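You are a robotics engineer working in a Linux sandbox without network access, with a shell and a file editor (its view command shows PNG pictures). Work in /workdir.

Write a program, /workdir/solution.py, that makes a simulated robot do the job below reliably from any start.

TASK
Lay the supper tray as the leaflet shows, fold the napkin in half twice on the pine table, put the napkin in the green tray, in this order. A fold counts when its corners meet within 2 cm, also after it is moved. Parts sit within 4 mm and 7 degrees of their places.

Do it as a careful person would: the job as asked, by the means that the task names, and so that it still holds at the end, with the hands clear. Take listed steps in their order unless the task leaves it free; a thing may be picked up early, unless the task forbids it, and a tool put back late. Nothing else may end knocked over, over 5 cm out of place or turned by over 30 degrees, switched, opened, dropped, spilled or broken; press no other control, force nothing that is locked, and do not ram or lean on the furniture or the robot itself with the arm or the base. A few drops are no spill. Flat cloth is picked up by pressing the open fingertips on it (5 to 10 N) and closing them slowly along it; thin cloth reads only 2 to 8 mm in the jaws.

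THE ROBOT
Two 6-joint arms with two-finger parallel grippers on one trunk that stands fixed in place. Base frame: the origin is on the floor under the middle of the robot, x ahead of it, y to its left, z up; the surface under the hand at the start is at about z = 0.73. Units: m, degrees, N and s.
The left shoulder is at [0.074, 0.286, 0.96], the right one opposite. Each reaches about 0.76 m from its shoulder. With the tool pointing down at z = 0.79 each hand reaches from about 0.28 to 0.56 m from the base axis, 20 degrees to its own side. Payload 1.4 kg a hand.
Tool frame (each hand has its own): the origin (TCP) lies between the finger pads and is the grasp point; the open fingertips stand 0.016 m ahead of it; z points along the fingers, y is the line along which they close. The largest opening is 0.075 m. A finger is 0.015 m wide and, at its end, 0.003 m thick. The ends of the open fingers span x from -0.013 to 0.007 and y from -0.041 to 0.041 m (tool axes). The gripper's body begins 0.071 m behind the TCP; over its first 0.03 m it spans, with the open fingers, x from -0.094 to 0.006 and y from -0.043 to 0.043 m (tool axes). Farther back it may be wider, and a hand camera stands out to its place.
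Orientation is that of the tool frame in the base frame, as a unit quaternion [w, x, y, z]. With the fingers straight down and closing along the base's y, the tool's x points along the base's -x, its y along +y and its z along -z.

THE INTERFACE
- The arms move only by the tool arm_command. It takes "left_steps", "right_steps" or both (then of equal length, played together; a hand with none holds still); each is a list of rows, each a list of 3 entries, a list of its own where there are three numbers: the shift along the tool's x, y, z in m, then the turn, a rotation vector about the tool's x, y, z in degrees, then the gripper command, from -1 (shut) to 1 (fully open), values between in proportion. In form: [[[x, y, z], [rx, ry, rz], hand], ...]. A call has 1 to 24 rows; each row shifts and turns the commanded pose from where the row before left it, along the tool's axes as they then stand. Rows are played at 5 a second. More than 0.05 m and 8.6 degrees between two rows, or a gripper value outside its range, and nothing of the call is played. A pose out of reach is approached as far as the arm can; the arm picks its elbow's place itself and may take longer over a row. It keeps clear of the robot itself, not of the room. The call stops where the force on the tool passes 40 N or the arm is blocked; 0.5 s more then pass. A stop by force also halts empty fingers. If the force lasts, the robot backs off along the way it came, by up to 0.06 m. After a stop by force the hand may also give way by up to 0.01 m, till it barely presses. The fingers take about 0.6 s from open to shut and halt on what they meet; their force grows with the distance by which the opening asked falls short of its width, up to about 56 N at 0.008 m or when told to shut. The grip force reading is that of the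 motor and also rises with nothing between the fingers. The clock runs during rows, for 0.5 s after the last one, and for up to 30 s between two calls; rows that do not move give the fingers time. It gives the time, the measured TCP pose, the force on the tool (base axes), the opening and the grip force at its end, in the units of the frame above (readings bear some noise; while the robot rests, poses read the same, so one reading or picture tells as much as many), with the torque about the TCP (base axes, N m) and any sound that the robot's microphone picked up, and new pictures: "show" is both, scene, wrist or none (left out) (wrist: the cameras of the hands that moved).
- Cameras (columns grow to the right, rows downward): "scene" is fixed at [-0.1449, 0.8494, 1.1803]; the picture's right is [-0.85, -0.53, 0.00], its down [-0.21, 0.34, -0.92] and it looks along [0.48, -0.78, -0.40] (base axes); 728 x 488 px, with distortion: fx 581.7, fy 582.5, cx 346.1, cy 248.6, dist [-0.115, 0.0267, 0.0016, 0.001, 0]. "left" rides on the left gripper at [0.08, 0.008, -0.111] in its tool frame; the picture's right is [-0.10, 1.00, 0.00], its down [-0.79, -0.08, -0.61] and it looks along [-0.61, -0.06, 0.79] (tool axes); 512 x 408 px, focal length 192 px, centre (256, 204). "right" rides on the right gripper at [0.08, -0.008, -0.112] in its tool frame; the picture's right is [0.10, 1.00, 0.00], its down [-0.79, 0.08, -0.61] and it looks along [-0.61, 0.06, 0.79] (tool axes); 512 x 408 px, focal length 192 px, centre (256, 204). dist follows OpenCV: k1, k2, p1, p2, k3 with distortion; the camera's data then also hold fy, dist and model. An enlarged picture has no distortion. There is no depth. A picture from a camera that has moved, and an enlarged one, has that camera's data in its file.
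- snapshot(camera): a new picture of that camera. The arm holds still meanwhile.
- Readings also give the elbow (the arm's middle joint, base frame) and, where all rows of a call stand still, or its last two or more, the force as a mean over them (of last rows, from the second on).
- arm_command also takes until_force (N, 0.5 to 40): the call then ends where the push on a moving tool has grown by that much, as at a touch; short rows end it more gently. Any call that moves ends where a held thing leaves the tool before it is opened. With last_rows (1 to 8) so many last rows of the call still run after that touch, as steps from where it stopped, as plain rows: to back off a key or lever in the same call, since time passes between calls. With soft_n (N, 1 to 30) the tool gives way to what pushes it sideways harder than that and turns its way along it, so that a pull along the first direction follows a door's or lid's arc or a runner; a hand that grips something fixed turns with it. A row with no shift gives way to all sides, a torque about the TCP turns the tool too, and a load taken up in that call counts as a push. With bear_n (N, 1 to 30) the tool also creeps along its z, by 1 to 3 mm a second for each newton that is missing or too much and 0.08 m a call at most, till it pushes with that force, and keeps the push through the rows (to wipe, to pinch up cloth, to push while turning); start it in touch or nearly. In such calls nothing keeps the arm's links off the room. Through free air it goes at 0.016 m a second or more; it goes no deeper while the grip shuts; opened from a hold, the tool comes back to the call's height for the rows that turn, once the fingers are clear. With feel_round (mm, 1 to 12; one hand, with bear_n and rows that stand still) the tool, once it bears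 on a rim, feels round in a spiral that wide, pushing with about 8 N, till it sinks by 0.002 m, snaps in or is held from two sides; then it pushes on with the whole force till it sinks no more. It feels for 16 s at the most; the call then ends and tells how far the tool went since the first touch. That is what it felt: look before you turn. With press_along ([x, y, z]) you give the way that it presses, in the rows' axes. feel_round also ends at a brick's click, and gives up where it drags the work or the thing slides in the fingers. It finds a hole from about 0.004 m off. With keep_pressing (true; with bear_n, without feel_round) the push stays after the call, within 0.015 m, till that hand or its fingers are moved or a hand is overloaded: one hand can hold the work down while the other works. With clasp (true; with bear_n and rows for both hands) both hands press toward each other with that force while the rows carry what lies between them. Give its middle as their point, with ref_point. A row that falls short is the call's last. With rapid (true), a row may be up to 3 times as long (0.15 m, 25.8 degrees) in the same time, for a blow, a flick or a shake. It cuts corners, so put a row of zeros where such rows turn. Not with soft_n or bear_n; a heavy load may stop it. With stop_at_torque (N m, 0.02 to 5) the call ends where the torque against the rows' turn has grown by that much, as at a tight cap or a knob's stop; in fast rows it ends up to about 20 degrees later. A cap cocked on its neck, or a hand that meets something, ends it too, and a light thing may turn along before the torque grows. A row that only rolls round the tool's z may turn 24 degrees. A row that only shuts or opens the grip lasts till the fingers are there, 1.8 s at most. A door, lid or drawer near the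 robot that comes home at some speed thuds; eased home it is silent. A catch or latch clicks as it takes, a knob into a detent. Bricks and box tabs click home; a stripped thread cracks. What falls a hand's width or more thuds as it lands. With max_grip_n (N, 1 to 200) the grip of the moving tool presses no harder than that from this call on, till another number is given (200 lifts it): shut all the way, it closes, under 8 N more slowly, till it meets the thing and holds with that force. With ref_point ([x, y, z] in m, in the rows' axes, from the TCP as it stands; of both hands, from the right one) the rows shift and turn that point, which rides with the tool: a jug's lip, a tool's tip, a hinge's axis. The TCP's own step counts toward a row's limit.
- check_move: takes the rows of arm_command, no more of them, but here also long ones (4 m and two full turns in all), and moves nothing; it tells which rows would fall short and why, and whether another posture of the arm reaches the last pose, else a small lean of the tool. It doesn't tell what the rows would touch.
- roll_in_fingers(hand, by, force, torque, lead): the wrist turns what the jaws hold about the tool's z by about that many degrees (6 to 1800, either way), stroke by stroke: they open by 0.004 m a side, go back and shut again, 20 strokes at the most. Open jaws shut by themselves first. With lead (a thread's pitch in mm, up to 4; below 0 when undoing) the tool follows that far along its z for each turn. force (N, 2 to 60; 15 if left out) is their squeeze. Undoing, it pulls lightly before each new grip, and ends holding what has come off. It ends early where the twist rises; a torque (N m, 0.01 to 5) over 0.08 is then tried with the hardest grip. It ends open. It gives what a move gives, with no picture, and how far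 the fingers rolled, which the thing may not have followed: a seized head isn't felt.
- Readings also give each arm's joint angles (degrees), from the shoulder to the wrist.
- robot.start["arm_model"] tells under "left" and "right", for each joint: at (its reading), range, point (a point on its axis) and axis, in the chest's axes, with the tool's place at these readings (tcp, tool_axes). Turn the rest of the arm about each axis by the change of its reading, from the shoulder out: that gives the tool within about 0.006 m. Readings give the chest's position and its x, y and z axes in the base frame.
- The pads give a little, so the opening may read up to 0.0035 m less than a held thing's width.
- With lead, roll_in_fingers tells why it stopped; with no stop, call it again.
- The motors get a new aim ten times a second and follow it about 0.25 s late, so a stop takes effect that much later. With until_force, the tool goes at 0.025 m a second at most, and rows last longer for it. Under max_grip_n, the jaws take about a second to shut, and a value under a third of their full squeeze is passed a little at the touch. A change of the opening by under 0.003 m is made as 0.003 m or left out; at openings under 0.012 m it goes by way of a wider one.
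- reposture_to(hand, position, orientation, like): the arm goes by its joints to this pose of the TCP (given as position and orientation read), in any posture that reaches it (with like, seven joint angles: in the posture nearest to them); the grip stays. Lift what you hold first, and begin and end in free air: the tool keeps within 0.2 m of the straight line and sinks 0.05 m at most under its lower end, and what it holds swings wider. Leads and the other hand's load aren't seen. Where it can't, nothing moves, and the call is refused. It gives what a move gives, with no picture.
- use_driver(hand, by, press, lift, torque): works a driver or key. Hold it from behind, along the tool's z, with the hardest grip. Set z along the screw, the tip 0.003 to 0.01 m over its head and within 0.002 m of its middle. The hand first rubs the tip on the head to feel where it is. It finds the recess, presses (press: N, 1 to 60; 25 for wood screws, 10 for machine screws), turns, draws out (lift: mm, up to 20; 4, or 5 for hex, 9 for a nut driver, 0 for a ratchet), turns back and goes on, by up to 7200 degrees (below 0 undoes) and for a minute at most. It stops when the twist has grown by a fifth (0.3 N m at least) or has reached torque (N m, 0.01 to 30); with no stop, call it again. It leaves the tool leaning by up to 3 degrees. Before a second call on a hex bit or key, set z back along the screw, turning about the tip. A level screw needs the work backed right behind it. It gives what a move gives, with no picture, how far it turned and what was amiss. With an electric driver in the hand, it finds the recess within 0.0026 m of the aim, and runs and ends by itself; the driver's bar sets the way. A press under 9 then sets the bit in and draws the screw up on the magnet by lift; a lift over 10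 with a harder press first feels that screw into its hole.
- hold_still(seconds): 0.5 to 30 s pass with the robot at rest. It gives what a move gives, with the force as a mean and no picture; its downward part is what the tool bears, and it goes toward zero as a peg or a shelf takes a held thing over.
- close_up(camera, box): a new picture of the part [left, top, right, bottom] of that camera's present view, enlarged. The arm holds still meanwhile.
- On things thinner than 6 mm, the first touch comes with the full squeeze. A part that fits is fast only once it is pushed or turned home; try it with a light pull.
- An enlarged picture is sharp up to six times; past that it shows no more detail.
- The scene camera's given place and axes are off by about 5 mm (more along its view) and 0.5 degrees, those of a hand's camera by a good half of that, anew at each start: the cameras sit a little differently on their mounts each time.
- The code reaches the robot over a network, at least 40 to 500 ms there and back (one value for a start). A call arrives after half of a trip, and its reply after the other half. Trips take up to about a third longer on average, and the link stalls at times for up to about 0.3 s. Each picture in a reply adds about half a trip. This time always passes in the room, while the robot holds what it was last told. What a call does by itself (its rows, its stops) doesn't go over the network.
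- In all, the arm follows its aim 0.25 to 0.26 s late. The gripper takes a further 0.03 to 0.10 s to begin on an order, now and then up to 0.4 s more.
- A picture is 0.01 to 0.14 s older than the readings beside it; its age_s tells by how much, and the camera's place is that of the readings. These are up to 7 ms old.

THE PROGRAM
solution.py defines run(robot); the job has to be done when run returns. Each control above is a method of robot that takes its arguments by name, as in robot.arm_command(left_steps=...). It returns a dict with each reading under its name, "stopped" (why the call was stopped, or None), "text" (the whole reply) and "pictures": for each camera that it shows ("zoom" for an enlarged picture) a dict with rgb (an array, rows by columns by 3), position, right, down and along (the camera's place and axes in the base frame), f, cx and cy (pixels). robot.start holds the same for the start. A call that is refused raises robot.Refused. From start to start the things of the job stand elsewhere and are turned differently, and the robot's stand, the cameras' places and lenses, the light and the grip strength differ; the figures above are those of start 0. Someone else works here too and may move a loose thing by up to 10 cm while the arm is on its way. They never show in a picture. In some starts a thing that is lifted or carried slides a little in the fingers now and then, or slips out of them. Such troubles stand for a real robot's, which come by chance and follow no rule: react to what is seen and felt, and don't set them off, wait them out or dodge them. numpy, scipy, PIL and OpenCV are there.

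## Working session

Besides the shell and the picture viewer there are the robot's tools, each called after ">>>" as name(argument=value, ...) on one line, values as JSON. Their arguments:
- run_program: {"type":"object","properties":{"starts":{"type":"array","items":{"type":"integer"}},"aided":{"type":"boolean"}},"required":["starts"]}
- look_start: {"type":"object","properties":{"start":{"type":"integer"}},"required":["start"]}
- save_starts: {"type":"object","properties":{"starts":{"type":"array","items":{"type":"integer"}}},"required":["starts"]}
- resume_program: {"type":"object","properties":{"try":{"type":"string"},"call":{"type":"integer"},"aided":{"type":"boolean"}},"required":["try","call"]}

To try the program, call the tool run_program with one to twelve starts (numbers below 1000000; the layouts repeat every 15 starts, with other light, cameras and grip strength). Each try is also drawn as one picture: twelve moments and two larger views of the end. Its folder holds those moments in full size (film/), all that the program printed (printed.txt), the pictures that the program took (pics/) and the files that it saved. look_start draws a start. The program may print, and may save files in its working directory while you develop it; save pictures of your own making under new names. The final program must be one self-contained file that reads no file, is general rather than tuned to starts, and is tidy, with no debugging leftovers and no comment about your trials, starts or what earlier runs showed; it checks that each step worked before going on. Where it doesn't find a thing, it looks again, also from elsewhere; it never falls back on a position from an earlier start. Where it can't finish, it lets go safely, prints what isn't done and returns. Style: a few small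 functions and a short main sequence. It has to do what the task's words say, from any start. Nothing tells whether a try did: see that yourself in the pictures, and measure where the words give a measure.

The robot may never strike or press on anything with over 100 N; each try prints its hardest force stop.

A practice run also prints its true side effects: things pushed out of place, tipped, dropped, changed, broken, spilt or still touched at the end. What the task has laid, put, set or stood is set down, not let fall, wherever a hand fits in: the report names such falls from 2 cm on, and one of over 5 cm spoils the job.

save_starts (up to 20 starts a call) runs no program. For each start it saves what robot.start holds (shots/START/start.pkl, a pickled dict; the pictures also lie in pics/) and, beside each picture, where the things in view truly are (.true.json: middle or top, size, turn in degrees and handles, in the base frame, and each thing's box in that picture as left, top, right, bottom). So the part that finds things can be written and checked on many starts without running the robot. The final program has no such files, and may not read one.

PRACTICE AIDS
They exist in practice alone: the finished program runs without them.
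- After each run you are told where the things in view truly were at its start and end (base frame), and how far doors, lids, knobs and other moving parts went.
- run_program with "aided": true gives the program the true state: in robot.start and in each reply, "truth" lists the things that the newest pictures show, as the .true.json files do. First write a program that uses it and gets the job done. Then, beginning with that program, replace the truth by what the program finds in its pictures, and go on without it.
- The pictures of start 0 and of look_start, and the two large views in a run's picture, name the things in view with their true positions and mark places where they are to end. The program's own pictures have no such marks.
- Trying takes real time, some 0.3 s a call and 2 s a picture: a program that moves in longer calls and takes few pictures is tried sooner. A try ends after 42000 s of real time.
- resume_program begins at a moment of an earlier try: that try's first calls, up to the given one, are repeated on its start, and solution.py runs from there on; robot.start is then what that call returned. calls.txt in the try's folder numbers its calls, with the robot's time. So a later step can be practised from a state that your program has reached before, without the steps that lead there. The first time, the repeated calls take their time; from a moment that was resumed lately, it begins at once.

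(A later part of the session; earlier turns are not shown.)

```bash
cd /workdir; ls; wc -l src/*.py; cat src/d_moving.py
```

```text
dev
pics
runs
shots
solution.py
src
start0
  190 src/a_base.py
  147 src/b_models.py
  305 src/c_seeing.py
   98 src/d_moving.py
  107 src/e_survey.py
  192 src/f_finding.py
  173 src/g_laying.py
  112 src/h_touch.py
  162 src/i_napkin.py
  393 src/j_folding.py
   69 src/k_main.py
 1948 total
# ---------------------------------------------------------------- moving

PLAY = np.radians(0.45)    # how far a joint at rest may lag behind its command


def row(begin, end, opening):
    step = np.linalg.inv(begin) @ end
    return [step[:3, 3].tolist(), np.degrees(turn_of(step[:3, :3])).tolist(),
            float(np.clip(2 * opening / WIDE - 1, -1, 1))]


def allowed(arm, path, opening):
    """Whether the arm can pass through these poses, with a little to spare toward the robot's body."""
    if min(map(arm.room, path)) < 1:
        return False
    readings = [arm.aim] + [arm.reading_for(shifted(target, (-0.005, 0, 0))) for target in path]
    steps = [row(a, b, opening) for a, b in zip(readings, readings[1:])]
    return "fall short" not in arm.robot.check_move(**{arm.hand + "_steps": steps})["text"]


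def play(rows, show="none", **options):
    """Send each arm's rows of (reading, opening); the reply to the last call."""
    count = max(map(len, rows.values()))
    for first in range(0, count, 24):
        steps = {}
        for arm, own in rows.items():
            for reading, arm.asked in own[first:first + 24]:
                reading = arm.drawn_in(reading)
                steps.setdefault(arm.hand + "_steps", []).append(row(arm.aim, reading, arm.asked))
                arm.aim = reading
        reply = arm.robot.arm_command(**steps, show=show if first + 24 >= count else "none", **options)
        reply["stopped"] = reply["stopped"] or next((key for key in reply if "out of reach" in key), None)
        for arm in rows:
            arm.read(reply)
            jacobian = arm.chain.forward(arm.joints)[1]
            lag = np.clip(np.linalg.pinv(jacobian) @ difference(arm.reading, arm.aim), -PLAY, PLAY)
            if reply["stopped"]:
                arm.aim, arm.load = arm.reading, 0.0
            elif not arm.load:
                arm.aim = advanced(arm.reading, jacobian @ lag)
        if reply["stopped"]:
            break
    return reply


def move(paths, step=0.03, opening=None, **options):
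    """Lead each arm through its poses, the arms in step with each other; the opening is for the last leg."""
    rows, stations = {arm: [(arm.aim, None)] for arm in paths}, list(zip(*paths.values()))
    for targets in stations:
        for arm, target in zip(paths, targets):
            arm.check_reach(target)
        legs = {arm: (rows[arm][-1][0], difference(rows[arm][-1][0], arm.reading_for(target)))
                for arm, target in zip(paths, targets)}
        count = 1 + int(max(max(np.linalg.norm(way[:3]) / step, np.linalg.norm(way[3:]) / 0.14)
                            for _, way in legs.values()))
        for arm, (begin, way) in legs.items():
            jaws = opening if opening is not None and targets is stations[-1] else arm.asked
            rows[arm] += [(advanced(begin, way * (i + 1) / count), jaws) for i in range(count)]
    settling = 3 if "show" in options else 0    # a picture is older than its readings
    reply = play({arm: own[1:] + settling * own[-1:] for arm, own in rows.items()}, **options)
    if reply["stopped"] and "until_force" not in options:
        raise Failed(f"a move was stopped: {reply['stopped']}")
    return reply


def grip(arms, opening, count=1, **options):
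    return play({arm: [(arm.aim, value) for value in np.linspace(arm.asked, opening, count + 1)[1:]]
                 for arm in arms}, **options)


def holding(arm):
    return arm.asked < 0.001 < arm.opening


def steer(targets):
    """A short move, reckoned from where the hands have got to, which makes up for the joints' friction."""
    errors = {arm: difference(arm.tool(), target) for arm, target in targets.items()}
    count = 1 + int(max(np.linalg.norm(error * [1, 1, 1, 0.1, 0.1, 0.1]) for error in errors.values()) / 0.007)
    reply = play({arm: [(advanced(arm.aim, error * (i + 1) / count), arm.asked) for i in range(count)]
                  for arm, error in errors.items()})
    TRACE("steer", *[np.round(difference(t, a.tool())[:3] * 1e3, 1) for a, t in targets.items()])  # DEV
    if reply["stopped"]:
        raise Failed(f"a move was stopped: {reply['stopped']}")


def glance(arm, around=None):
    """A new picture from this hand: all of its view, or enlarged to just hold the points."""
    if around is None:
        return View(arm, arm.robot.snapshot(camera=arm.hand)["pictures"][arm.hand])
    lens = arm.robot.start["pictures"][arm.hand]
    size = np.array(lens["rgb"].shape[1::-1])
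    local = apply(np.linalg.inv(arm.tool() @ arm.camera_in_tool()), around)
    pixels = lens["f"] * local[:, :2] / np.maximum(local[:, 2:], 1e-3) + [lens["cx"], lens["cy"]]
    low = np.clip(pixels.min(axis=0), 0, size - 64)
    box = np.r_[low, np.clip(pixels.max(axis=0), low + 64, size)]
    return View(arm, arm.robot.close_up(camera=arm.hand, box=[int(v) for v in box])["pictures"]["zoom"])
```

```bash
cd /workdir; cat src/j_folding.py
```

```text
# ---------------------------------------------------------------- folding the napkin

GATHERING = 0.049    # the opening from which the jaws gather the first fold
INSET = 0.016        # how far from the napkin's sides they do so


def extent(values):
    if len(values) < 10:
        raise Failed("the napkin's edge is not in sight")
    return np.quantile(values, (0.002, 0.998))


def ends_of(view, frame, height=0.0):
    """Where the napkin begins and ends along this frame's y axis."""
    x, y = cloth_points(from_above(view, TABLE + height), frame).T
    TRACE("NOTE ends", np.round(extent(y[np.abs(x) < 0.02]) * 1e3))  # DEV
    return extent(y[np.abs(x) < 0.02])


def end_of_strip(view, frame, side):
    """How far the middle of the strip's left (1) or right (-1) end lies from this frame's origin."""
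    x, y = cloth_points(from_above(view), frame).T
    edge = extent(y[np.abs(x) < 0.02])[int(side > 0)]
    near, far = extent(x[np.abs(y - edge + side * 0.025) < 0.01])
    middle = (2 * (min(near, far - 0.148) + NAPKIN / 4) + far - NAPKIN / 4) / 3    # the far hem is seen at a slant
    TRACE("NOTE end", round(middle * 1e3), round(edge * 1e3))  # DEV
    return np.array([np.clip(middle, -0.02, 0.02), edge, 0])


def side_of(view, frame):
    """Of the napkin's side at this frame's origin: where it begins and ends along x, and where it lies along y."""
    masks = from_above(view)
    masks["cloth"] = ndimage.binary_dilation(masks["cloth"], iterations=7, mask=masks["pale"])    # seen flat, it pales
    x, y = cloth_points(masks, frame).T
    outward = y * view.arm.side
    near, far = extent(x[(outward < -0.02) & (outward > -0.06)])
    TRACE("side", view.arm.hand, round(near * 1e3), round(far * 1e3))  # DEV
    return near, far, view.arm.side * extent(outward[np.abs(x) < 0.03])[1]


def from_side(arm, frame, spot):
    """The tool's pose at this spot when it faces the napkin's side as squarely as the arm's reach allows."""
    for yaw in (90, 83, 76):
        with contextlib.suppress(Failed):
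            choices = [frame[:3, :3] @ pointing(-arm.side * yaw, tilt) for tilt in range(5, 41, 5)]
            return tips_at(spot, reaching(arm, [spot, spot + HOVER * UP], choices, GATHERING))
    raise Failed("the napkin is out of reach")


def aim_at_middle(arms, frame, biases):
    """The hands' poses on the middles of the napkin's two sides, and how much of each side's length is in rucks."""
    sides = {arm: frame @ pose((0, arm.side * NAPKIN / 2, 0)) for arm in arms}
    targets = {arm: from_side(arm, frame, apply(sides[arm], (0, -arm.side * INSET, CLOTH))) for arm in arms}
    rucks = {}
    for (arm, view), bias in zip(hover(targets, GATHERING).items(), biases):
        near, far, edge = side_of(view, sides[arm])
        if abs(edge) > 0.025 or abs(near + far) > 0.06:
            spread_napkin(arms, rucked=True)
            raise Failed("the napkin's side is not where it was seen")
        spot = apply(sides[arm], ((near + far) / 2 + bias, edge - arm.side * INSET, CLOTH))
        targets[arm] = from_side(arm, frame, spot)
        rucks[arm] = NAPKIN - (far - near)
    return targets, rucks


def pinch_ridge(frame, targets):
    """Pinch up a ridge across the napkin; for each hand, how much more than half of the cloth lies beyond it."""
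    press(targets, 9)
    for arm in targets:
        feel_height(arm, CLOTH)
    rub(targets, 0.018)
    TRACE("napkin", "gathered")  # DEV
    ease_off(targets, 0.005, 0.011)
    reply, ridge = shut(list(targets), 0.009, show="wrist"), 0.021
    TRACE("napkin", "pinched")  # DEV
    return np.array([side_of(look(arm, reply), pose(tip(arm) + arm.side * INSET * frame[:3, 1], frame[:3, :3]))[1]
                     for arm in targets]) + ridge - NAPKIN / 2


def take_by_middle(arms):
    """Spread the napkin and pinch up its middle line, one hand at each side; its frame and the hands' poses."""
    biases = np.zeros(2)
    for leeway in np.linspace(0, 0.005, 9):    # each try leaves a crease
        frame = spread_napkin(arms, rucked=leeway > 0)
        targets, rucks = aim_at_middle(arms, frame, biases)
        rucked = {arm: targets[arm] for arm in arms if not -0.018 < rucks[arm] < 0.01 + 4 * leeway}
        if not rucked:
            skews = pinch_ridge(frame, targets)
            if np.ptp([*skews, 0]) < 0.0095 + leeway and all(0.0004 < arm.opening < 0.004 for arm in arms):
                return frame, targets
            biases = np.clip(biases + 0.004 * np.sign(skews) * (np.abs(skews) > 0.008), -0.005, 0.005)
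        print("Trying the first fold again:", "the napkin is rucked" if rucked else "its middle line was missed")
        smooth(rucked or targets)
    raise Failed("the fingers do not get hold of the napkin's middle line")


def rub(targets, opening):
    """Slowly close or open the fingers while they press at these poses."""
    stroke({arm: [(target, width, arm.load) for width in np.linspace(arm.asked, opening, 7)[1:]]
            for arm, target in targets.items()})


def smooth(targets):
    """Draw a ridge flat by opening the fingers while they press on either side of it."""
    grip(list(targets), 0.032)
    press(targets, 9)
    rub(targets, WIDE)
    TRACE("napkin", "smoothed")  # DEV
    ease_off(targets, 0.01, 0.03, HOVER)


def place_for_strip(arm):
    """Where the napkin is to lie after its first fold: beyond the tray, its left end in easy reach of this arm."""
    def strain(middles, yaw):
        wrist = middles + (apply(flat_pose(0, 0, 0, yaw), (-0.085, 0.14, 0)) - arm.chain.points[0])[:2]
        too_far = np.maximum(np.linalg.norm(wrist, axis=1) - 0.455, 0)
        return (0.0004 * yaw) ** 2 + 0.015 * (middles[:, 1] - wish[1, 3]) ** 2 + 0.013 * too_far ** 2

    gaps = {"green tray": 0.05, "tray": 0.022, "stand": 0.025, "leaflet": 0.005}
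    wish = flat_pose(arm.estimate.get("tray")[0] + 0.22, -0.125)
    return free_place(arm.estimate, (0.1, NAPKIN / 2), gaps, wish, strain)[0]


def fold_across(arms):
    """The first fold: lift the napkin by its middle line and lay it down with both halves trailing."""
    estimate, place = arms[0].estimate, place_for_strip(arms[1])
    TRACE("NOTE strip", np.round(place[:2, 3] - [estimate.get("tray")[0], 0], 3), round(yaw_of(place[:3, 0])))  # DEV
    frame, targets = take_by_middle(arms)
    axes = {arm: frame[:3, :3].T @ targets[arm][:3, :3] for arm in arms}
    half = np.linalg.norm(tip(arms[0]) - tip(arms[1])) / 2 + 0.001
    hem = apply(place, np.linspace((0.1, -half, 0.005), (0.1, half, 0.005), 9))
    run = np.clip(min(box_gaps(estimate, hem + 0.05 * UP, ["leaflet"]).min() - 0.045,
                      0.66 - np.linalg.norm((hem[0] - arms[1].chain.points[0])[:2])), 0, 0.04)
    TRACE("NOTE strip", "run", round(run * 1e3))  # DEV

    def station(arm, base, x, height, lean):
        point = apply(base, (x, arm.side * half, height))
        leans = sorted(range(0, 61, 5), key=lambda other: abs(other - lean))
        return tips_at(point, reaching(arm, [point], [base[:3, :3] @ leaned(axes[arm], AHEAD, a) for a in leans], 0))

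    move({arm: [shifted(arm.tool(), 0.04 * UP), station(arm, frame, 0, 0.175, 10),
                station(arm, place, 0.1 + run, 0.17, 40)] for arm in arms}, step=0.02)
    check_held(arms)
    # On this arc the cloth stays taut, so its hems trail and can't buckle under.
    way = [(0.095 + run, 0.15, 40), (0.0, 0.128, 40), (-0.052, 0.085, 35), (-0.078, 0.035, 25), (-0.09, 0.012, 25)]
    move({arm: [station(arm, place, *stop) for stop in way] for arm in arms}, step=0.02)
    check_held(arms)
    move({arm: [shifted(arm.tool(), (-0.002, 0, 0.004))] for arm in arms}, opening=0.016)
    move({arm: [shifted(arm.tool(), by) for by in ((-0.006, 0, 0.025), (0, 0, 0.075))] for arm in arms}, step=0.015)
    expect_napkin(arms, place[:3, 3])


def layer_left(arm, end):
    """Whether cloth still lies flat beyond the outer finger, which then has taken the top layer alone."""
    beyond = np.abs((GRID - tip(arm)[:2]) @ end[:2, :2] - (0.015, 0.021)) < (0.01, 0.007)
    return from_above(glance(arm))["cloth"][beyond.all(axis=2)].mean() > 0.5


def scoop_end(arm, end):
    """Gather both layers at this frame's origin: one finger holds them down, the other sweeps in from the table.

    It tells the hand's axes, and how far beyond the strip's middle line the hand holds.
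    """
    wide, narrow, force, depth = 0.052, 0.022, 6, 0.044
    axes = reaching(arm, [apply(end, (0, -0.02, height)) for height in (0, HOVER)],
                    [end[:3, :3] @ pointing(0, tilt) for tilt in range(20, 36, 2)], wide)

    def sweep(opening):
        rolled = leaned(axes, -end[:3, 1], np.degrees(step / opening))
        return finger_at(apply(end, (0, -depth, 2 * CLOTH)), rolled, -end[:3, 1], opening)

    # A thin hold means that the cloth slid away under the inner finger, so that finger is then set lower.
    for step, thinnest, straight_hem in ((0.002, 0.00205, 1), (0.001, 0.0018, 0), (0.0014, 0.0014, 0)):
        end = end @ pose(end_of_strip(hover({arm: sweep(wide)}, wide)[arm], end, 1) * (straight_hem, 1, 1))
        press({arm: sweep(wide)}, force)
        feel_height(arm, CLOTH)
        TRACE("tips", arm)  # DEV
        stroke({arm: [(sweep(opening), opening, force) for opening in np.linspace(wide, narrow, 8)[1:]]})
        ease_off({arm: advanced(arm.tool(), 0.3 * difference(arm.tool(), sweep(narrow)))}, 0.004, 0.008)
        TRACE("tips", arm)  # DEV
        shut([arm], 0.007)
        for _ in range(3):
            if arm.opening > 0.004:    # the hem stands across the jaws; it turns when they move off it
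                grip([arm], 0.018, 2)
                steer({arm: shifted(arm.tool(), 0.006 * end[:3, 0])})
                grip([arm], 0.0, 3)
                thinnest = min(thinnest, 0.0018)
                TRACE("NOTE unjam", round(arm.opening * 1e3, 1))  # DEV
        TRACE("tips", arm)  # DEV
        TRACE("picture0", arm)  # DEV
        TRACE("napkin", "scooped")  # DEV
        if thinnest < arm.opening < 0.004 and not layer_left(arm, end):
            return axes, (tip(arm) - end[:3, 3]) @ end[:3, 0]
        grip([arm], narrow, 2)
        move({arm: [shifted(arm.tool(), HOVER * UP)]}, step=0.012)
    raise Failed("the fingers do not hold the two layers neatly")


def find_folded(arms, shares, within):
    """The frame of the napkin, which should be folded to these shares of its depth and width."""
    corners, model = find_napkin(arms)[0], SQUARE * (*shares, 0) * NAPKIN / 2
    frame = frame_of(corners, model)
    if np.linalg.norm(corners - apply(frame, model), axis=1).max() > within:
        raise Failed("the napkin's corners do not meet")
    return frame


def crease(arm, edge, spots, yaw, opening):
    """Press the fold at this frame's origin flat, with the fingertips at these spots."""
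    def target(x, y):
        point = apply(edge, (x, y, 3 * CLOTH))
        choices = [edge[:3, :3] @ pointing(yaw, tilt) for tilt in (10, 15, 20, 25, 30, 35, 5)]
        return {arm: tips_at(point, reaching(arm, [point, point + HOVER * UP], choices, opening))}

    edge = edge @ pose(ends_of(hover(target(0, -0.02), opening)[arm], edge, 0.008)[1] * LEFT)
    for spot in spots:
        move({arm: [shifted(target(*spot)[arm], 0.04 * UP)]})
        press(target(*spot), 8)
        ease_off(target(*spot), 0.01, 0.025, 0.04)


def stripe_gaps(view, end):
    """Where along this frame's x axis the stripe next to the napkin's open end is covered or bent."""
    x, y = ((GRID[from_above(view, TABLE + 4 * CLOTH)["white"]] - end[:2, 3]) @ end[:2, :2]).T
    bins, lines = np.linspace(-0.06, 0.06, 16), []
    for skew in np.arange(-0.25, 0.26, 0.05):
        cells = np.histogram2d(x, y - skew * x, (bins, np.linspace(0.018, 0.066, 13)))[0]
        lines += list((cells[:, 1:] + cells[:, :-1]).T > 0)
    return bins[1:][~max(lines, key=np.sum)] - 0.004


def skim(arm, way, opening):
    """Go down from the first of these poses to the second, and on through the others close above the cloth."""
    move({arm: way[:1]}, opening=opening)
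    move({arm: way[1:2]}, step=0.012)
    steer({arm: way[1]})
    move({arm: way[2:]}, step=0.008)


def lay_wings(arm, end):
    """Where a corner of the top layer stays turned back, hook a finger under it and tip it over; the end's frame."""
    arc = np.array([(0.03, 0.105, 0.06), (0.03, 0.105, 0.011), (0.04, 0.062, 0.01), (0.045, 0.055, 0.022),
                    (0.047, 0.04, 0.029), (0.05, 0.02, 0.022), (0.05, 0.005, 0.012), (0.05, -0.02, 0.011),
                    (0.05, -0.02, 0.06)])
    choices = [leaned(pointing(0, tilt), -LEFT, lean) for lean in (20, 10, 0) for tilt in (20, 15, 25, 30, 10, 35, 5)]
    side = 0
    for _ in range(4):
        above = apply(end, (0, 0.04, 0.04))
        axes = reaching(arm, [above + HOVER * UP], [end[:3, :3] @ pointing(0, tilt) for tilt in (20, 25, 30)], 0.016)
        view = look(arm, move({arm: [tips_at(above + HOVER * UP, axes)]}, opening=0.016, show="wrist"))
        end = end @ pose(ends_of(view, end)[0] * LEFT)
        gaps = stripe_gaps(view, end)
        TRACE("NOTE gaps", np.round(gaps * 1e3))  # DEV
        TRACE("napkin", "wings")  # DEV
        if not len(gaps):
            break
        side = -side if side and np.ptp(gaps) > 0.06 else np.copysign(1, gaps.mean())
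        points = apply(end, arc * (side, 1, 1))
        axes = reaching(arm, points, [end[:3, :3] @ choice for choice in choices], 0)
        skim(arm, [tips_at(point, axes) for point in points], 0.0)
    return end


def press_corner(arm, end):
    """Stroke the outermost corner out and press it down, as it may have been bent."""
    points = apply(end, [(0.035, 0.055, 0.05), (0.035, 0.055, 0.011), (0.063, 0.022, 0.01)])
    axes = reaching(arm, points, [end[:3, :3] @ pointing(0, tilt) for tilt in (20, 15, 25, 30, 10, 35, 5)], 0.028)
    skim(arm, [tips_at(point, axes) for point in points], 0.028)
    target = tips_at(points[-1] - 0.007 * UP, axes)
    stroke({arm: [(target, arm.asked, force) for force in (0, 3, 6, 8, 8)]})
    ease_off({arm: target}, 0.01, 0.025, HOVER)


def fold_along(arms):
    """The second fold: roll the strip's left end over to its right end, low above the cloth, and stroke it out."""
    left, right = arms
    strip = find_folded(arms, (0.48, 1), 0.02)
    TRACE("napkin", "FOLD1")  # DEV
    move({left: [lookout(0.3, 0.2, 1.02, -10, 15)]})
    # Left round, the first fold is a stiff tube that would wind up instead of bending over.
    first_fold = strip @ flat_pose(-0.24 * NAPKIN, 0.08, 0, 90)
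    crease(right, first_fold, [(x, -0.012) for x in (-0.05, -0.03, 0.03, 0.05)], -90, 0.04)
    TRACE("napkin", "pressed")  # DEV
    axes, beyond = scoop_end(right, strip @ pose(NAPKIN / 2 * LEFT))
    end = strip @ pose(-NAPKIN / 2 * LEFT)
    last = reaching(right, [apply(end, (0, y, 0.01)) for y in (-0.02, 0.04)],
                    [end[:3, :3] @ pointing(0, tilt) for tilt in (20, 25, 30, 15)], 0.016)

    def station(y, height):
        point, share = apply(end, (beyond + 0.001, y, height)), np.interp(y, (0.12, 0.25), (1, 0))
        return tips_at(point, reaching(right, [point], [turn(share * turn_of(last @ axes.T)) @ axes], 0))

    way = [(0.279, 0.034), (0.244, 0.052), (0.14, 0.052), (0.08, 0.045)]
    for stops in (way, way[-1:], way[-1:]):
        reply = move({right: [station(*stop) for stop in stops]}, step=0.012, show="wrist")
        check_held([right])
        slid = end_of_strip(look(right, reply), end, -1)
        end = end @ pose(slid)
        if slid[1] > -0.012:
            break
    move({right: [station(0.0455, 0.045), station(0.0335, 0.018)]}, step=0.012)
    TRACE("napkin", "down")  # DEV
    move({right: [station(0.0315, 0.013)]}, step=0.006, opening=0.016)
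    move({right: [station(-0.0225, 0.011), station(-0.0225, 0.06)]}, step=0.012)
    end = lay_wings(right, end)
    press_corner(right, end)
    expect_napkin(arms, apply(end, (0, NAPKIN / 4, 0)))
    TRACE("scene", apply(end, (0, 0.08, 0)), 0.14)  # DEV


def take_by_fold(arm, edge):
    """Slide one finger under the fold at this frame's origin and shut the other on it; the hand's tilt."""
    wide, lift, outward = 0.04, 0.027, edge[:3, 1]
    axes = reaching(arm, [apply(edge, (0, y, z)) for y, z in ((-0.03, 0.02), (0, 0.02), (0, 0.02 + HOVER))],
                    [edge[:3, :3] @ leaned(pointing(0, tilt), -LEFT, lean)
                     for lean in (58, 52, 45) for tilt in np.arange(5, 41, 2.5)], wide)

    def below(y, height=0.002, opening=wide, flatter=0):
        return finger_at(apply(edge, (0, y, height)), leaned(axes, -outward, flatter), outward, opening)

    more = next((more for more in (8, 4) if ease_of(arm, below(-0.008, lift, 0, more), 0) > 0.7), 0)
    TRACE("NOTE more", more)  # DEV
    # A thin hold has only the outer layer. A fold that has no overhang gets one when its foot is pushed in.
    for depth, thinnest in ((0.019, 0.00185), (0.029, 0.0016), (0.036, 0.001)):
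        fold = ends_of(hover({arm: below(0.012)}, wide)[arm], edge, 0.008)[1]
        if abs(fold) > 0.03:
            raise Failed("the fold is not where it was seen")
        press({arm: below(fold + 0.01)}, 2.5)
        felt = (arm.tool() - below(0))[2, 3]
        stroke({arm: [(below(fold + y, felt + 0.002), wide, 0.3) for y in np.linspace(0.01, -depth - 0.003, 6)]})
        TRACE("drift", "under", {arm: below(fold - depth, felt + 0.002)})  # DEV
        TRACE("tips", arm)  # DEV
        # The better the jaws are in line with the cloth, the less they roll its outer layer round the fold.
        rows = [(0.008, wide, more / 2)] + [(lift - 0.3 * width, width, more) for width in np.linspace(wide, 0, 7)]
        stroke({arm: [(below(fold - depth, felt + height, width, flatter), width, 0)
                      for height, width, flatter in rows]})
        TRACE("tips", arm)  # DEV
        TRACE("HELD", round(arm.opening * 1e3, 1))  # DEV
        TRACE("napkin", "held")  # DEV
        if arm.opening > thinnest:
            return np.degrees(np.arcsin(edge[:3, 0] @ axes[:, 2]))
        grip([arm], wide, 2)
        move({arm: [below(fold + 0.015, felt + lift)]}, step=0.015)
    raise Failed("the fingers do not get hold of the fold")


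def draw_into_tray(arm, tilt):
    """Draw the napkin over the green tray's rim, its open end trailing, and lay it down inside."""
    green = arm.estimate.where("green tray")

    def station(y, height, lean):
        for ahead, back, raised in itertools.product((0, 0.01, 0.025), range(0, 41, 8), (0, 12, 24)):
            axes = green[:3, :3] @ leaned(pointing(0, tilt - back), -LEFT, lean - raised)
            target = tips_at(apply(green, (ahead, y, height)), axes)
            if ease_of(arm, target, 0.016) > 0.6 and allowed(arm, [shifted(target, -0.005 * AHEAD)], arm.asked):
                TRACE("station", ahead, back, raised)  # DEV
                return target
        raise Failed("the green tray is out of reach")

    move({arm: [shifted(arm.tool(), (0, 0.02, 0.03))]}, step=0.012)
    for stop in [(-0.17, 0.075, 42), (-0.07, 0.065, 42), (0, 0.055, 42), (0.066, 0.04, 30), (0.07, 0.025, 25)]:
        move({arm: [station(*stop)]}, step=0.016)
        check_held([arm])
    TRACE("scene", tip(arm) - (0, 0.06, 0.02), 0.17)  # DEV
    TRACE("napkin", "carried")  # DEV
    grip([arm], 0.016, 2)
    for stop in [(0.1, 0.07, 25), (0.08, 0.13, 12)]:
        move({arm: [station(*stop)]}, step=0.02)


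def put_away(arms):
    """Crease the napkin's last fold, take it there and put it in the green tray."""
    left, right = arms
    edge = find_folded(arms, (0.48, 0.51), 0.027) @ pose(NAPKIN / 4 * LEFT)
    TRACE("napkin", "FOLD2")  # DEV
    crease(right, edge, [(x, -0.02) for x in (0.04, -0.04, 0)], 0, 0.014)    # so that it can't roll when it is gripped
    TRACE("napkin", "creased")  # DEV
    if np.linalg.norm((edge[:3, 3] - left.chain.points[0])[:2]) > 0.655:    # too far for the left hand
        spot = apply(edge, (0, -0.025, 2 * CLOTH))
        pull({right: [(spot, spot + 0.06 * edge[:3, 1])]})
        edge = edge @ pose(0.06 * LEFT)
        TRACE("napkin", "drawn")  # DEV
    move({right: [shifted(right.tool(), (-0.035, 0, 0.065)), lookout(0.33, -0.33, 0.95, 20, 5)]})
    TRACE("scene", edge[:3, 3], 0.12)  # DEV
    draw_into_tray(left, take_by_fold(left, edge))
    inside = np.abs(cloth_points(overview(arms), left.estimate.where("green tray"))).max(axis=1) < GREEN_HALF + 0.01
    TRACE("NOTE inside", round(inside.mean(), 3), len(inside))  # DEV
    TRACE("scene", left.estimate.get("green tray")[:3], 0.14)  # DEV
    TRACE("napkin", "TRAY")  # DEV
    if inside.mean() < 0.95:
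        raise Failed("the napkin is not inside the green tray")
```

```bash
cd /workdir; cat src/g_laying.py src/k_main.py
```

```text
# ---------------------------------------------------------------- laying the tray

def holds(name):
    """Ways to hold a thing, as the tilt and the tool's pose in the thing's frame."""
    if name in STICKS:
        return [(tilt, tips_at(np.array([0, -0.017, -0.002]), pointing(90, tilt))) for tilt in (0, -10, 10)]
    vessel, tilts = VESSELS[name], (0, 10, 20, 30, 35, 40, 45, 50)
    if 2 * vessel.radius < WIDE:
        # A tall one can also be taken at arm's length, with the very fingertips.
        grips = [(tilt, 0) for tilt in tilts] + [(55, 0.006), (60, 0.006), (60, 0.011)] * (vessel.height > 0.05)
        return [(tilt, pose((-0.002 - back, 0, 0.7 * vessel.height + 0.006 + 0.45 * back), pointing(0, tilt)))
                for tilt, back in grips]
    return [(tilt, tips_at(np.array([0.0002 * tilt - 0.005, side * (vessel.radius - 0.005), vessel.height - 0.015]),
                           pointing(0, tilt, -11 * side))) for side in (1, -1) for tilt in tilts]


def plan_grip(arm, name, opening):
    """The tool's poses, in the thing's frame, to take it where it is and to put it on its place."""
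    estimate, plans = arm.estimate, []
    # A vessel may be turned about its upright; a chopstick rolls about its length to suit the jaws.
    angles = np.arange(-135, 136, 15) if name in VESSELS else np.arange(0, 41, 5)
    spins = [pose(rotation=turn(np.radians(angle) * np.eye(3)[2 if name in VESSELS else 1])) for angle in angles]
    ends = level(estimate.where(name)), place_of(estimate, name)
    hands = hand_points(opening), hand_points(OPENINGS[name][2])

    def cost(tool, hand):
        gap = clearance(estimate, apply(tool, hand), name)
        room = min(arm.room(tool), arm.room(shifted(tool, HOVER * UP))) if gap > 0.003 else -1
        return 0.01 / min(gap, 0.02) + 8 / min(room, 35) if room > 2 else np.inf

    @functools.cache
    def free(end, spin, hold):
        tool = ends[end] @ spins[spin] @ holds(name)[hold][1]
        return allowed(arm, [shifted(tool, (-0.003, 0, HOVER)), tool], opening)

    turning = np.abs(np.subtract.outer(angles, angles)) / 300 if name in VESSELS else np.add.outer(angles, angles) / 30
    for k, (tilt, hold) in enumerate(holds(name)):
        costs = np.add.outer(*([cost(end @ spin @ hold, hand) for spin in spins] for end, hand in zip(ends, hands)))
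        plans += [(costs[i, j] + turning[i, j] + abs(tilt) / 50, i, j, k)
                  for i, j in np.argwhere(np.isfinite(costs)) if abs(angles[i] - angles[j]) < 170]
    for _, i, j, k in sorted(plans):
        if free(0, i, k) and free(1, j, k):
            TRACE("plan", name, round(_, 2), "tilt", holds(name)[k][0], "spins", angles[i], angles[j])  # DEV
            return spins[i] @ holds(name)[k][1], spins[j] @ holds(name)[k][1]
    raise Failed(f"the {name} can't be reached")


def pick_up(arm, name, hold, opening):
    """Close in on a thing, looking once more just before the fingers reach it, and take it; the hold it got."""
    estimate = arm.estimate

    def above(height):
        return shifted(level(estimate.where(name)) @ hold, height * UP)

    travel(arm, above(HOVER), opening)
    look(arm)
    for heights in ([0.03], [0.012, 0.0]):
        if not measure(arm, name, level(estimate.where(name)), 0.55):    # part of a rim may not stand out
            raise Failed(f"the {name} is no longer there")
        for height in heights:
            steer({arm: above(height)})
    TRACE("picture", arm, name)  # DEV
    if np.linalg.norm(difference(arm.tool(), above(0))[:3]) > 0.006:
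        raise Failed(f"the fingers did not get round the {name}")
    grip([arm], 0.0, 4, max_grip_n=30)
    if not holding(arm):
        raise Failed(f"the fingers missed the {name}")
    # The shutting jaws bring the thing to their middle.
    aside = np.linalg.inv(arm.tool())[1] @ above(0)[:, 3]
    return np.linalg.inv(estimate.where(name)) @ arm.tool() @ pose((0, aside, 0))


def set_down(arm, name, hold, nudge):
    """Carry a thing to its place, see how it lies in the fingers, and lower it till it all but touches."""
    estimate = arm.estimate
    points = np.r_[hand_points(arm.opening), apply(np.linalg.inv(hold), BODIES[name])]
    path = plan_way(arm, arm.tool(), place_of(estimate, name) @ hold, points, (0.026, 0.045, 0.08), name)
    move({arm: path[:1]}, step=0.008)
    move({arm: path[1:]}, step=0.02)
    for heights in ([0.02, 0.015], [0.011, 0.007, 0.003, 0]):
        view = look(arm)
        if not holding(arm):
            raise Failed(f"the {name} slipped out of the fingers")
        if "tray" not in view.trays and find_tray(view, "tray", False):
            return set_down(arm, name, hold, nudge)
        if measure(arm, name, arm.tool() @ np.linalg.inv(hold)):
            hold = np.linalg.inv(estimate.where(name)) @ arm.tool()
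        TRACE("error", arm, name)  # DEV
        for height in heights:
            steer({arm: place_of(estimate, name) @ pose((0, nudge, height)) @ hold})
    TRACE("picture", arm, name)  # DEV
    grip([arm], max(OPENINGS[name][2], arm.opening + 0.0033), 2)
    steer({arm: shifted(arm.tool(), HOVER * UP)})


def let_go(arm):
    """Lower what the hand holds till it touches down, open the fingers and raise the hand."""
    if holding(arm):
        for _ in range(3):
            grip([arm], 0.0, 20, bear_n=3)
        grip([arm], min(WIDE, arm.opening + 0.012), 2)
    if arm.tool()[2, 3] < CLEAR:
        play({arm: [(shifted(arm.aim, height * UP), arm.asked) for height in np.linspace(0.01, 0.06, 6)]})


def offset_of(estimate, name):
    return np.linalg.inv(place_of(estimate, name)) @ estimate.where(name)


def in_place(estimate, name, within, across=1.0):
    """Whether a thing sits on its place; of a chopstick's offset across its length only that share counts."""
    off = offset_of(estimate, name)
    TRACE("off", name, np.round(off[:3, 3] * 1e3, 1), round(lean_of(off), 1))  # DEV
    if name in VESSELS:    # a vessel that stands level near its ring stands in it
        return np.linalg.norm(off[:3, 3]) < 0.005 and lean_of(off) < 3.5
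    return np.hypot(across * off[0, 3], off[1, 3]) < within and abs(yaw_of(off[:3, 0])) < 4


def lay(arm, name, seen=False, nudge=0.0):
    """Put a thing on its place, aiming to the left by the nudge, and try again till it is seen to sit there."""
    estimate = arm.estimate
    for tries in range(7):
        if not seen:
            search(arm, [name])
        if in_place(estimate, name, min(0.003 + 0.0003 * tries, 0.004)):
            return
        beside = name in STICKS and np.linalg.norm(offset_of(estimate, name)[:3, 3]) < 0.04
        opening = OPENINGS[name][2 if beside else 0]
        try:
            grip([arm], opening, 2)    # how near the hand may come to the robot's body depends on it
            take, put = plan_grip(arm, name, opening)
            set_down(arm, name, put @ np.linalg.inv(take) @ pick_up(arm, name, take, opening), nudge)
            look(arm)
            seen = measure(arm, name, place_of(estimate, name))
        except Failed as trouble:
            print(f"Trying the {name} again: {trouble}")
            let_go(arm)
            seen = False
    raise Failed(f"the {name} is not in its place")


def square_sticks(arm):
    """Close the jaws loosely round both chopsticks, as laying the second one pushes the first aside."""
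    middle = np.mean([place_of(arm.estimate, name) for name in STICKS], axis=0)
    apart = min(abs(difference(*map(arm.estimate.where, STICKS))[:3] @ middle[:3, 0]), 0.011)
    grip([arm], 0.034, 2)
    for roll in range(0, 26, 5):
        target = middle @ tips_at(np.array([0.0006, -0.005, -0.004 - 0.00015 * roll]), pointing(90, 0, roll))
        if allowed(arm, [shifted(target, (-0.003, 0, HOVER)), target], arm.asked):
            travel(arm, shifted(target, 0.03 * UP), arm.asked)
            look(arm)
            for height in (0.012, 0.005, 0, 0, 0):
                steer({arm: shifted(target, height * UP)})
                aside = abs(difference(arm.tool(), target)[:3] @ middle[:3, 0])
                if not height and aside < 0.001:
                    break
            TRACE("NOTE squeeze", round(apart * 1e3, 1), round(aside * 1e3, 1))  # DEV
            grip([arm], apart + 0.0076 + aside, 3)
            TRACE("tips", arm)  # DEV
            grip([arm], 0.03, 2)
            return steer({arm: shifted(target, HOVER * UP)})


def misplaced(arm, within):
    """Look over the tray: the things that are not in their places."""
    estimate = arm.estimate
    travel(arm, estimate.where("tray") @ lookout(0.012, -0.007, 0.18, 25, 0), WIDE)
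    look(arm)
    for name in [name for name in PLACES if not measure(arm, name, place_of(estimate, name))]:
        search(arm, [name])
    return [name for name in PLACES if not in_place(estimate, name, within)]


# ---------------------------------------------------------------- the job

def leave_cloth(arms):
    """Open the fingers and raise the hands that are near the table."""
    rows = {}
    for arm in arms:
        if tip(arm)[2] < CLEAR:
            arm.load, eased = 0.0, advanced(arm.aim, difference(arm.aim, arm.reading) / 2)
            rows[arm] = [(eased, arm.asked)] + [(shifted(arm.reading, height * UP), max(arm.asked, 0.02))
                                                for height in (0.003, 0.006, 0.02, 0.04, 0.06)]
    if rows:
        play(rows)


def attempt(step, arms):
    """Do a step with the napkin, and try again if it fails."""
    for tries_left in reversed(range(4)):
        try:
            return step(arms)
        except Failed as trouble:
            leave_cloth(arms)
            if not tries_left:
                raise
            print(f"Trying again: {trouble}")


def lay_tray(arms):
    left, right = arms
    move({left: [lookout(0.33, 0.4, 0.93, 0)]})
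    search(right, list(VESSELS))
    for name in VESSELS:
        lay(right, name, seen=True)
    travel(right, shifted(right.tool(), HOVER * UP), WIDE)
    expect_napkin(arms, sum(left.estimate.get(name)[:3] for name in TRAYS) / 2 + 0.12 * AHEAD)
    attempt(spread_napkin, arms)    # it may cover a chopstick
    move({left: [shifted(left.tool(), 0.05 * LEFT), lookout(0.33, 0.4, 0.93, 0)]})
    for name in STICKS:
        lay(right, name)
    for tries in range(6):
        square_sticks(right)
        wrong = misplaced(right, min(0.0034 + 0.0002 * tries, 0.004))
        TRACE("final", right)  # DEV
        if not wrong:
            return
        for name in wrong:
            if tries % 3 == 2 or not in_place(right.estimate, name, 0.0034, across=0.5):
                # Close up, a chopstick is seen at a slant, so part of its offset along its length would come again.
                along = offset_of(right.estimate, name)[1, 3]
                lay(right, name, True, np.clip(-0.6 * along, -0.0025, 0.0025) * (name in STICKS and abs(along) < 0.008))
    raise Failed(f"the {wrong[0]} is not in its place")


def run(robot):
    estimate = Estimate()
    arms = [Arm(robot, hand, estimate) for hand in HANDS]
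    TRACE("arms", arms)  # DEV
    undone = ["laying the tray", "the first fold", "the second fold", "putting the napkin in the green tray"]
    try:
        survey(arms)
        lay_tray(arms)
        for step in (fold_across, fold_along, put_away):
            undone.pop(0)
            attempt(step, arms)
    except (Failed, robot.Refused) as trouble:
        print(f"Not done: {', '.join(undone)} ({trouble})")
        TRACE("why")  # DEV
        for arm in arms:
            with contextlib.suppress(robot.Refused):
                let_go(arm)
```

```bash
cd /workdir; cat src/a_base.py src/h_touch.py
```

```text
"""Lay the supper tray, fold the napkin twice and put it in the green tray.

The arms' readings are several degrees off, so each picture of a known thing
also refines a model of each arm's errors. All poses are 4 x 4 matrices in the
base frame, and are true poses unless they are called readings.
"""
import contextlib
import functools
import itertools
from collections import namedtuple

import cv2
import numpy as np
from scipy import ndimage, signal
from scipy.spatial.transform import Rotation

TABLE = 0.73
HANDS = ("left", "right")
WIDE = 0.075    # largest opening of the jaws
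TIP = 0.016     # how far the fingertips stand ahead of the TCP
STRETCHED = np.radians(25)    # with less bend in its elbow an arm no longer follows well
AHEAD, LEFT, UP = np.eye(3)


class Failed(Exception):
    """A step of the job could not be done."""


# ---------------------------------------------------------------- geometry

def unit(v):
    return v / np.maximum(np.linalg.norm(v, axis=-1, keepdims=True), 1e-12)


def turn(rotvec):
    return cv2.Rodrigues(np.array(rotvec, float))[0]


def turn_of(rotation):
    return Rotation.from_matrix(rotation).as_rotvec()


def pose(position=(0, 0, 0), rotation=np.eye(3)):
    result = np.eye(4)
    result[:3, :3], result[:3, 3] = rotation, position
    return result


def flat_pose(x, y, z=TABLE, yaw=0.0):
    return pose((x, y, z), turn(UP * np.radians(yaw)))


def yaw_of(direction):
    return np.degrees(np.arctan2(direction[1], direction[0]))


def level(frame):
    return flat_pose(*frame[:3, 3], yaw_of(frame[:3, 0]))


def lean_of(frame):
    return np.degrees(np.arccos(np.clip(frame[2, 2], -1, 1)))


def apply(frame, points):
    return np.asarray(points) @ frame[:3, :3].T + frame[:3, 3]


def shifted(frame, by):
    return pose(frame[:3, 3] + by, frame[:3, :3])


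def difference(a, b):
    """The shift and the turn, in base axes, that lead from pose a to pose b."""
    return np.r_[b[:3, 3] - a[:3, 3], turn_of(b[:3, :3] @ a[:3, :3].T)]


def advanced(frame, by):
    return pose(frame[:3, 3] + by[:3], turn(by[3:]) @ frame[:3, :3])


def pointing(yaw, tilt=0.0, roll=0.0):
    """Tool axes with the fingers leaning from straight down: by tilt toward yaw, by roll to the left of it."""
    return Rotation.from_euler("ZXY", [yaw, roll, 180 - tilt], degrees=True).as_matrix()


def tips_at(point, rotation):
    return pose(point - TIP * rotation[:, 2], rotation)


def finger_at(point, rotation, side, opening):
    """The tool's pose when the tip of the finger on that side is at the point."""
    return tips_at(point - rotation[:, 1] * np.sign(rotation[:, 1] @ side) * opening / 2, rotation)


def leaned(rotation, toward, degrees):
    return turn(np.cross(toward, UP) * np.radians(degrees)) @ rotation


def circle(radius, count=48):
    angles = np.linspace(0, 2 * np.pi, count, endpoint=False)
    return radius * np.c_[np.cos(angles), np.sin(angles), np.zeros(count)]


class Chain:
    """Kinematics of one arm; joint angles are in radians."""

    def __init__(self, model, chest):
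        self.used = [j for j, axis in enumerate(model["axis"]) if any(axis)]
        self.axes = unit(np.array(model["axis"])[self.used])
        self.points = np.array(model["point"])[self.used] + chest
        self.home = np.radians(model["at"])[self.used]
        self.limits = np.radians(model["range"])[self.used]
        self.tool = pose(model["tcp"] + chest, turn(turn_of(np.transpose(model["tool_axes"]))))

    def forward(self, joints):
        """The tool's pose and its Jacobian."""
        frame, axes, points = np.eye(4), [], []
        for axis, point, angle in zip(self.axes, self.points, joints - self.home):
            axes.append(frame[:3, :3] @ axis)
            points.append(apply(frame, point))
            rotation = turn(axis * angle)
            frame = frame @ pose(point - rotation @ point, rotation)
        frame = frame @ self.tool
        return frame, np.c_[np.cross(axes, frame[:3, 3] - points), axes].T

    def inverse(self, target, joints):
        """Joint angles that come nearest to the target, and the distance left over."""
        for _ in range(25):
            frame, jacobian = self.forward(joints)
            error = difference(frame, target)
            if np.abs(error).max() < 2e-5:
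                break
            step = jacobian.T @ np.linalg.solve(jacobian @ jacobian.T + 1e-5 * np.eye(6), error)
            joints = joints + step * min(1.0, 0.5 / np.abs(step).max())
            joints[2] = max(joints[2], STRETCHED - 0.15)
        return joints, np.linalg.norm(error)


class Estimate:
    """A Kalman filter over named groups of unknowns."""

    def __init__(self):
        self.mean, self.cov, self.slots = np.zeros(0), np.zeros((0, 0)), {}

    def reset(self, name, mean, sigma):
        if name not in self.slots:
            self.slots[name] = len(self.mean) + np.arange(len(sigma))
            self.mean = np.pad(self.mean, (0, len(sigma)))
            self.cov = np.pad(self.cov, (0, len(sigma)))
        self.fade(name, 0.0, sigma)
        self.mean[self.slots[name]] = mean

    def fade(self, name, kept, sigma):
        """Keep only a share of a group, and add new uncertainty to it."""
        slot = self.slots[name]
        self.mean[slot] *= kept
        self.cov[slot] *= kept
        self.cov[:, slot] *= kept
        self.cov[slot, slot] += np.square(sigma)

    def get(self, name, mean=None):
        return (self.mean if mean is None else mean)[self.slots[name]]

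    def put(self, name, frame, sigma):
        self.reset(name, np.r_[frame[:3, 3], turn_of(frame[:3, :3])], sigma)

    def where(self, name, mean=None):
        values = self.get(name, mean)
        return pose(values[:3], turn(values[3:]))

    def solve(self, residuals, names, mean, outlier):
        """A robust Gauss-Newton step from mean; the result is not yet taken over."""
        errors = residuals(mean)
        jacobian = np.zeros((len(errors), len(mean)))
        for i in np.concatenate([self.slots[name] for name in names]):
            nudged = mean.copy()
            nudged[i] += 1e-6
            jacobian[:, i] = (residuals(nudged) - errors) / 1e-6
        prior, step = np.linalg.inv(self.cov), np.zeros(len(mean))
        for scale in outlier * np.array([4, 2, 1, 1, 1]):
            weighted = jacobian.T / (1 + ((errors + jacobian @ step) / scale) ** 2) ** 2
            cov = np.linalg.inv(prior + weighted @ jacobian)
            step = cov @ (prior @ (self.mean - mean) - weighted @ errors)
        return mean + step, (cov + cov.T) / 2

    def update(self, residuals, names, outlier):
        self.mean, self.cov = self.solve(residuals, names, self.mean, outlier)


# ---------------------------------------------------------------- touching the cloth

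STIFFNESS = np.array([80, 80, 80, 11, 10, 10])    # of the joints, in N m for each radian


def tip(arm):
    return apply(arm.tool(), (0, 0, TIP))


def bearing(arm, target, force, torque=0.0):
    """The command under which the fingertips, held up at this pose, press straight down with that force."""
    joints = arm.joints_for(target)[0]
    jacobian = arm.chain.forward(joints + arm.estimate.get(arm.hand)[:6])[1]
    torques = jacobian.T @ np.r_[-force * UP, torque + np.cross(TIP * target[:3, 2], -force * UP)]
    return arm.chain.forward(joints + torques / STIFFNESS)[0]


def stroke(plans, **options):
    """Lead each arm through its rows of (pose, opening, downward force)."""
    for arm, plan in plans.items():
        for target, _, _ in plan:
            arm.check_reach(target)
    for arm, plan in plans.items():
        arm.load = max(arm.load, *(force for _, _, force in plan))
    reply = play({arm: [(bearing(arm, target, force), opening) for target, opening, force in plan]
                  for arm, plan in plans.items()}, **options)
    if reply["stopped"]:
        raise Failed(f"a stroke was stopped: {reply['stopped']}")
    for arm, plan in plans.items():
        arm.load = plan[-1][2]
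    return reply


def feel_height(arm, height):
    """Take in that the fingertips rest this high above the table."""
    def residuals(mean):
        return (apply(arm.tool(mean=mean), (0, 0, TIP))[2:] - TABLE - height) / 0.0006
    arm.estimate.update(residuals, [arm.hand, arm.slack], 12)


def ease_of(arm, target, opening):
    """1 where the joints and the hand's body have room to spare at this pose, 0 or less where they have none."""
    hand = hand_points(opening)
    body = apply(target, hand[hand[:, 2] < -0.03])
    gap = min(clearance(arm.estimate, body), box_gaps(arm.estimate, body, BOXES).min(), body[:, 2].min() - TABLE)
    return min(arm.room(target) / 22, gap / 0.01, 1)


def easiest(arm, choices, opening):
    """Of these choices of fingertip points and tool axes, the first that is reached about as easily as any."""
    merits = []
    for points, axes in choices:
        merits.append(min(ease_of(arm, tips_at(point, axes), opening) for point in points))
        if merits[-1] == 1:
            break
    TRACE("reaching", arm.hand, i := int(np.argmax(np.array(merits) >= 0.75 * max(merits))), round(merits[i], 2))  # DEV
    if max(merits) < 0.1:
        raise Failed("the napkin is out of reach")
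    return next(choice for choice, merit in zip(choices, merits) if merit >= 0.75 * max(merits))


def reaching(arm, points, choices, opening):
    """Which of these tool axes suit all the points."""
    return easiest(arm, [(points, axes) for axes in choices], opening)[1]


def hover(targets, opening):
    """Bring the hands above these poses; what each sees from there."""
    roomy = all(arm.room(shifted(target, 0.07 * UP)) > 0 for arm, target in targets.items())
    reply = move({arm: [shifted(target, height * UP) for height in [0.07] * roomy + [HOVER]]
                  for arm, target in targets.items()}, opening=opening, show="wrist")
    return {arm: look(arm, reply) for arm in targets}


def press(targets, force):
    """Set the fingertips down at these poses and let them bear on the table."""
    above = {arm: shifted(target, 0.022 * UP) for arm, target in targets.items()}
    for _ in range(3):
        move({arm: [above[arm]] for arm in targets}, step=0.02, max_grip_n=200)
        TRACE("NOTE above", *[np.round(difference(above[arm], arm.tool())[:3] * 1e3) for arm in targets])  # DEV
        if max(np.linalg.norm(difference(arm.tool(), above[arm])[:3]) for arm in targets) < 0.009:
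            break
    else:
        raise Failed("a hand does not follow its commands")
    stages = list(zip((0.012, 0.005, 0, 0, 0, 0), np.array([0, 0, 0, 1, 2, 3]) * force / 3))
    stroke({arm: [(shifted(target, height * UP), arm.asked, load) for height, load in stages]
            for arm, target in targets.items()})
    TRACE("drift", "press", targets)  # DEV


def ease_off(targets, *heights):
    """Take the load off the fingertips, which press at these poses, and raise them."""
    TRACE("drift", "ease", targets)  # DEV
    stroke({arm: [(target, arm.asked, arm.load / 2)]
            + [(shifted(target, height * UP), arm.asked, 0) for height in (0, *heights)]
            for arm, target in targets.items()})


def shut(arms, height, **options):
    """Shut the jaws on the gathered cloth, with the fingertips clear of the table so that they draw no more in."""
    if max(abs(tip(arm)[2] - TABLE - height) for arm in arms) > 0.0015:
        steer({arm: shifted(arm.tool(), (TABLE + height - tip(arm)[2]) * UP) for arm in arms})
    reply = grip(arms, 0.0, 3, **options)
    TRACE("HELD", [round(a.opening * 1e3, 1) for a in arms], [float(round((tip(a)[2] - TABLE) * 1e3, 1)) for a in arms])  # DEV
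    return reply


def check_held(arms):
    if min(arm.opening for arm in arms) < 0.0004:
        raise Failed("the napkin is not in the fingers")
```

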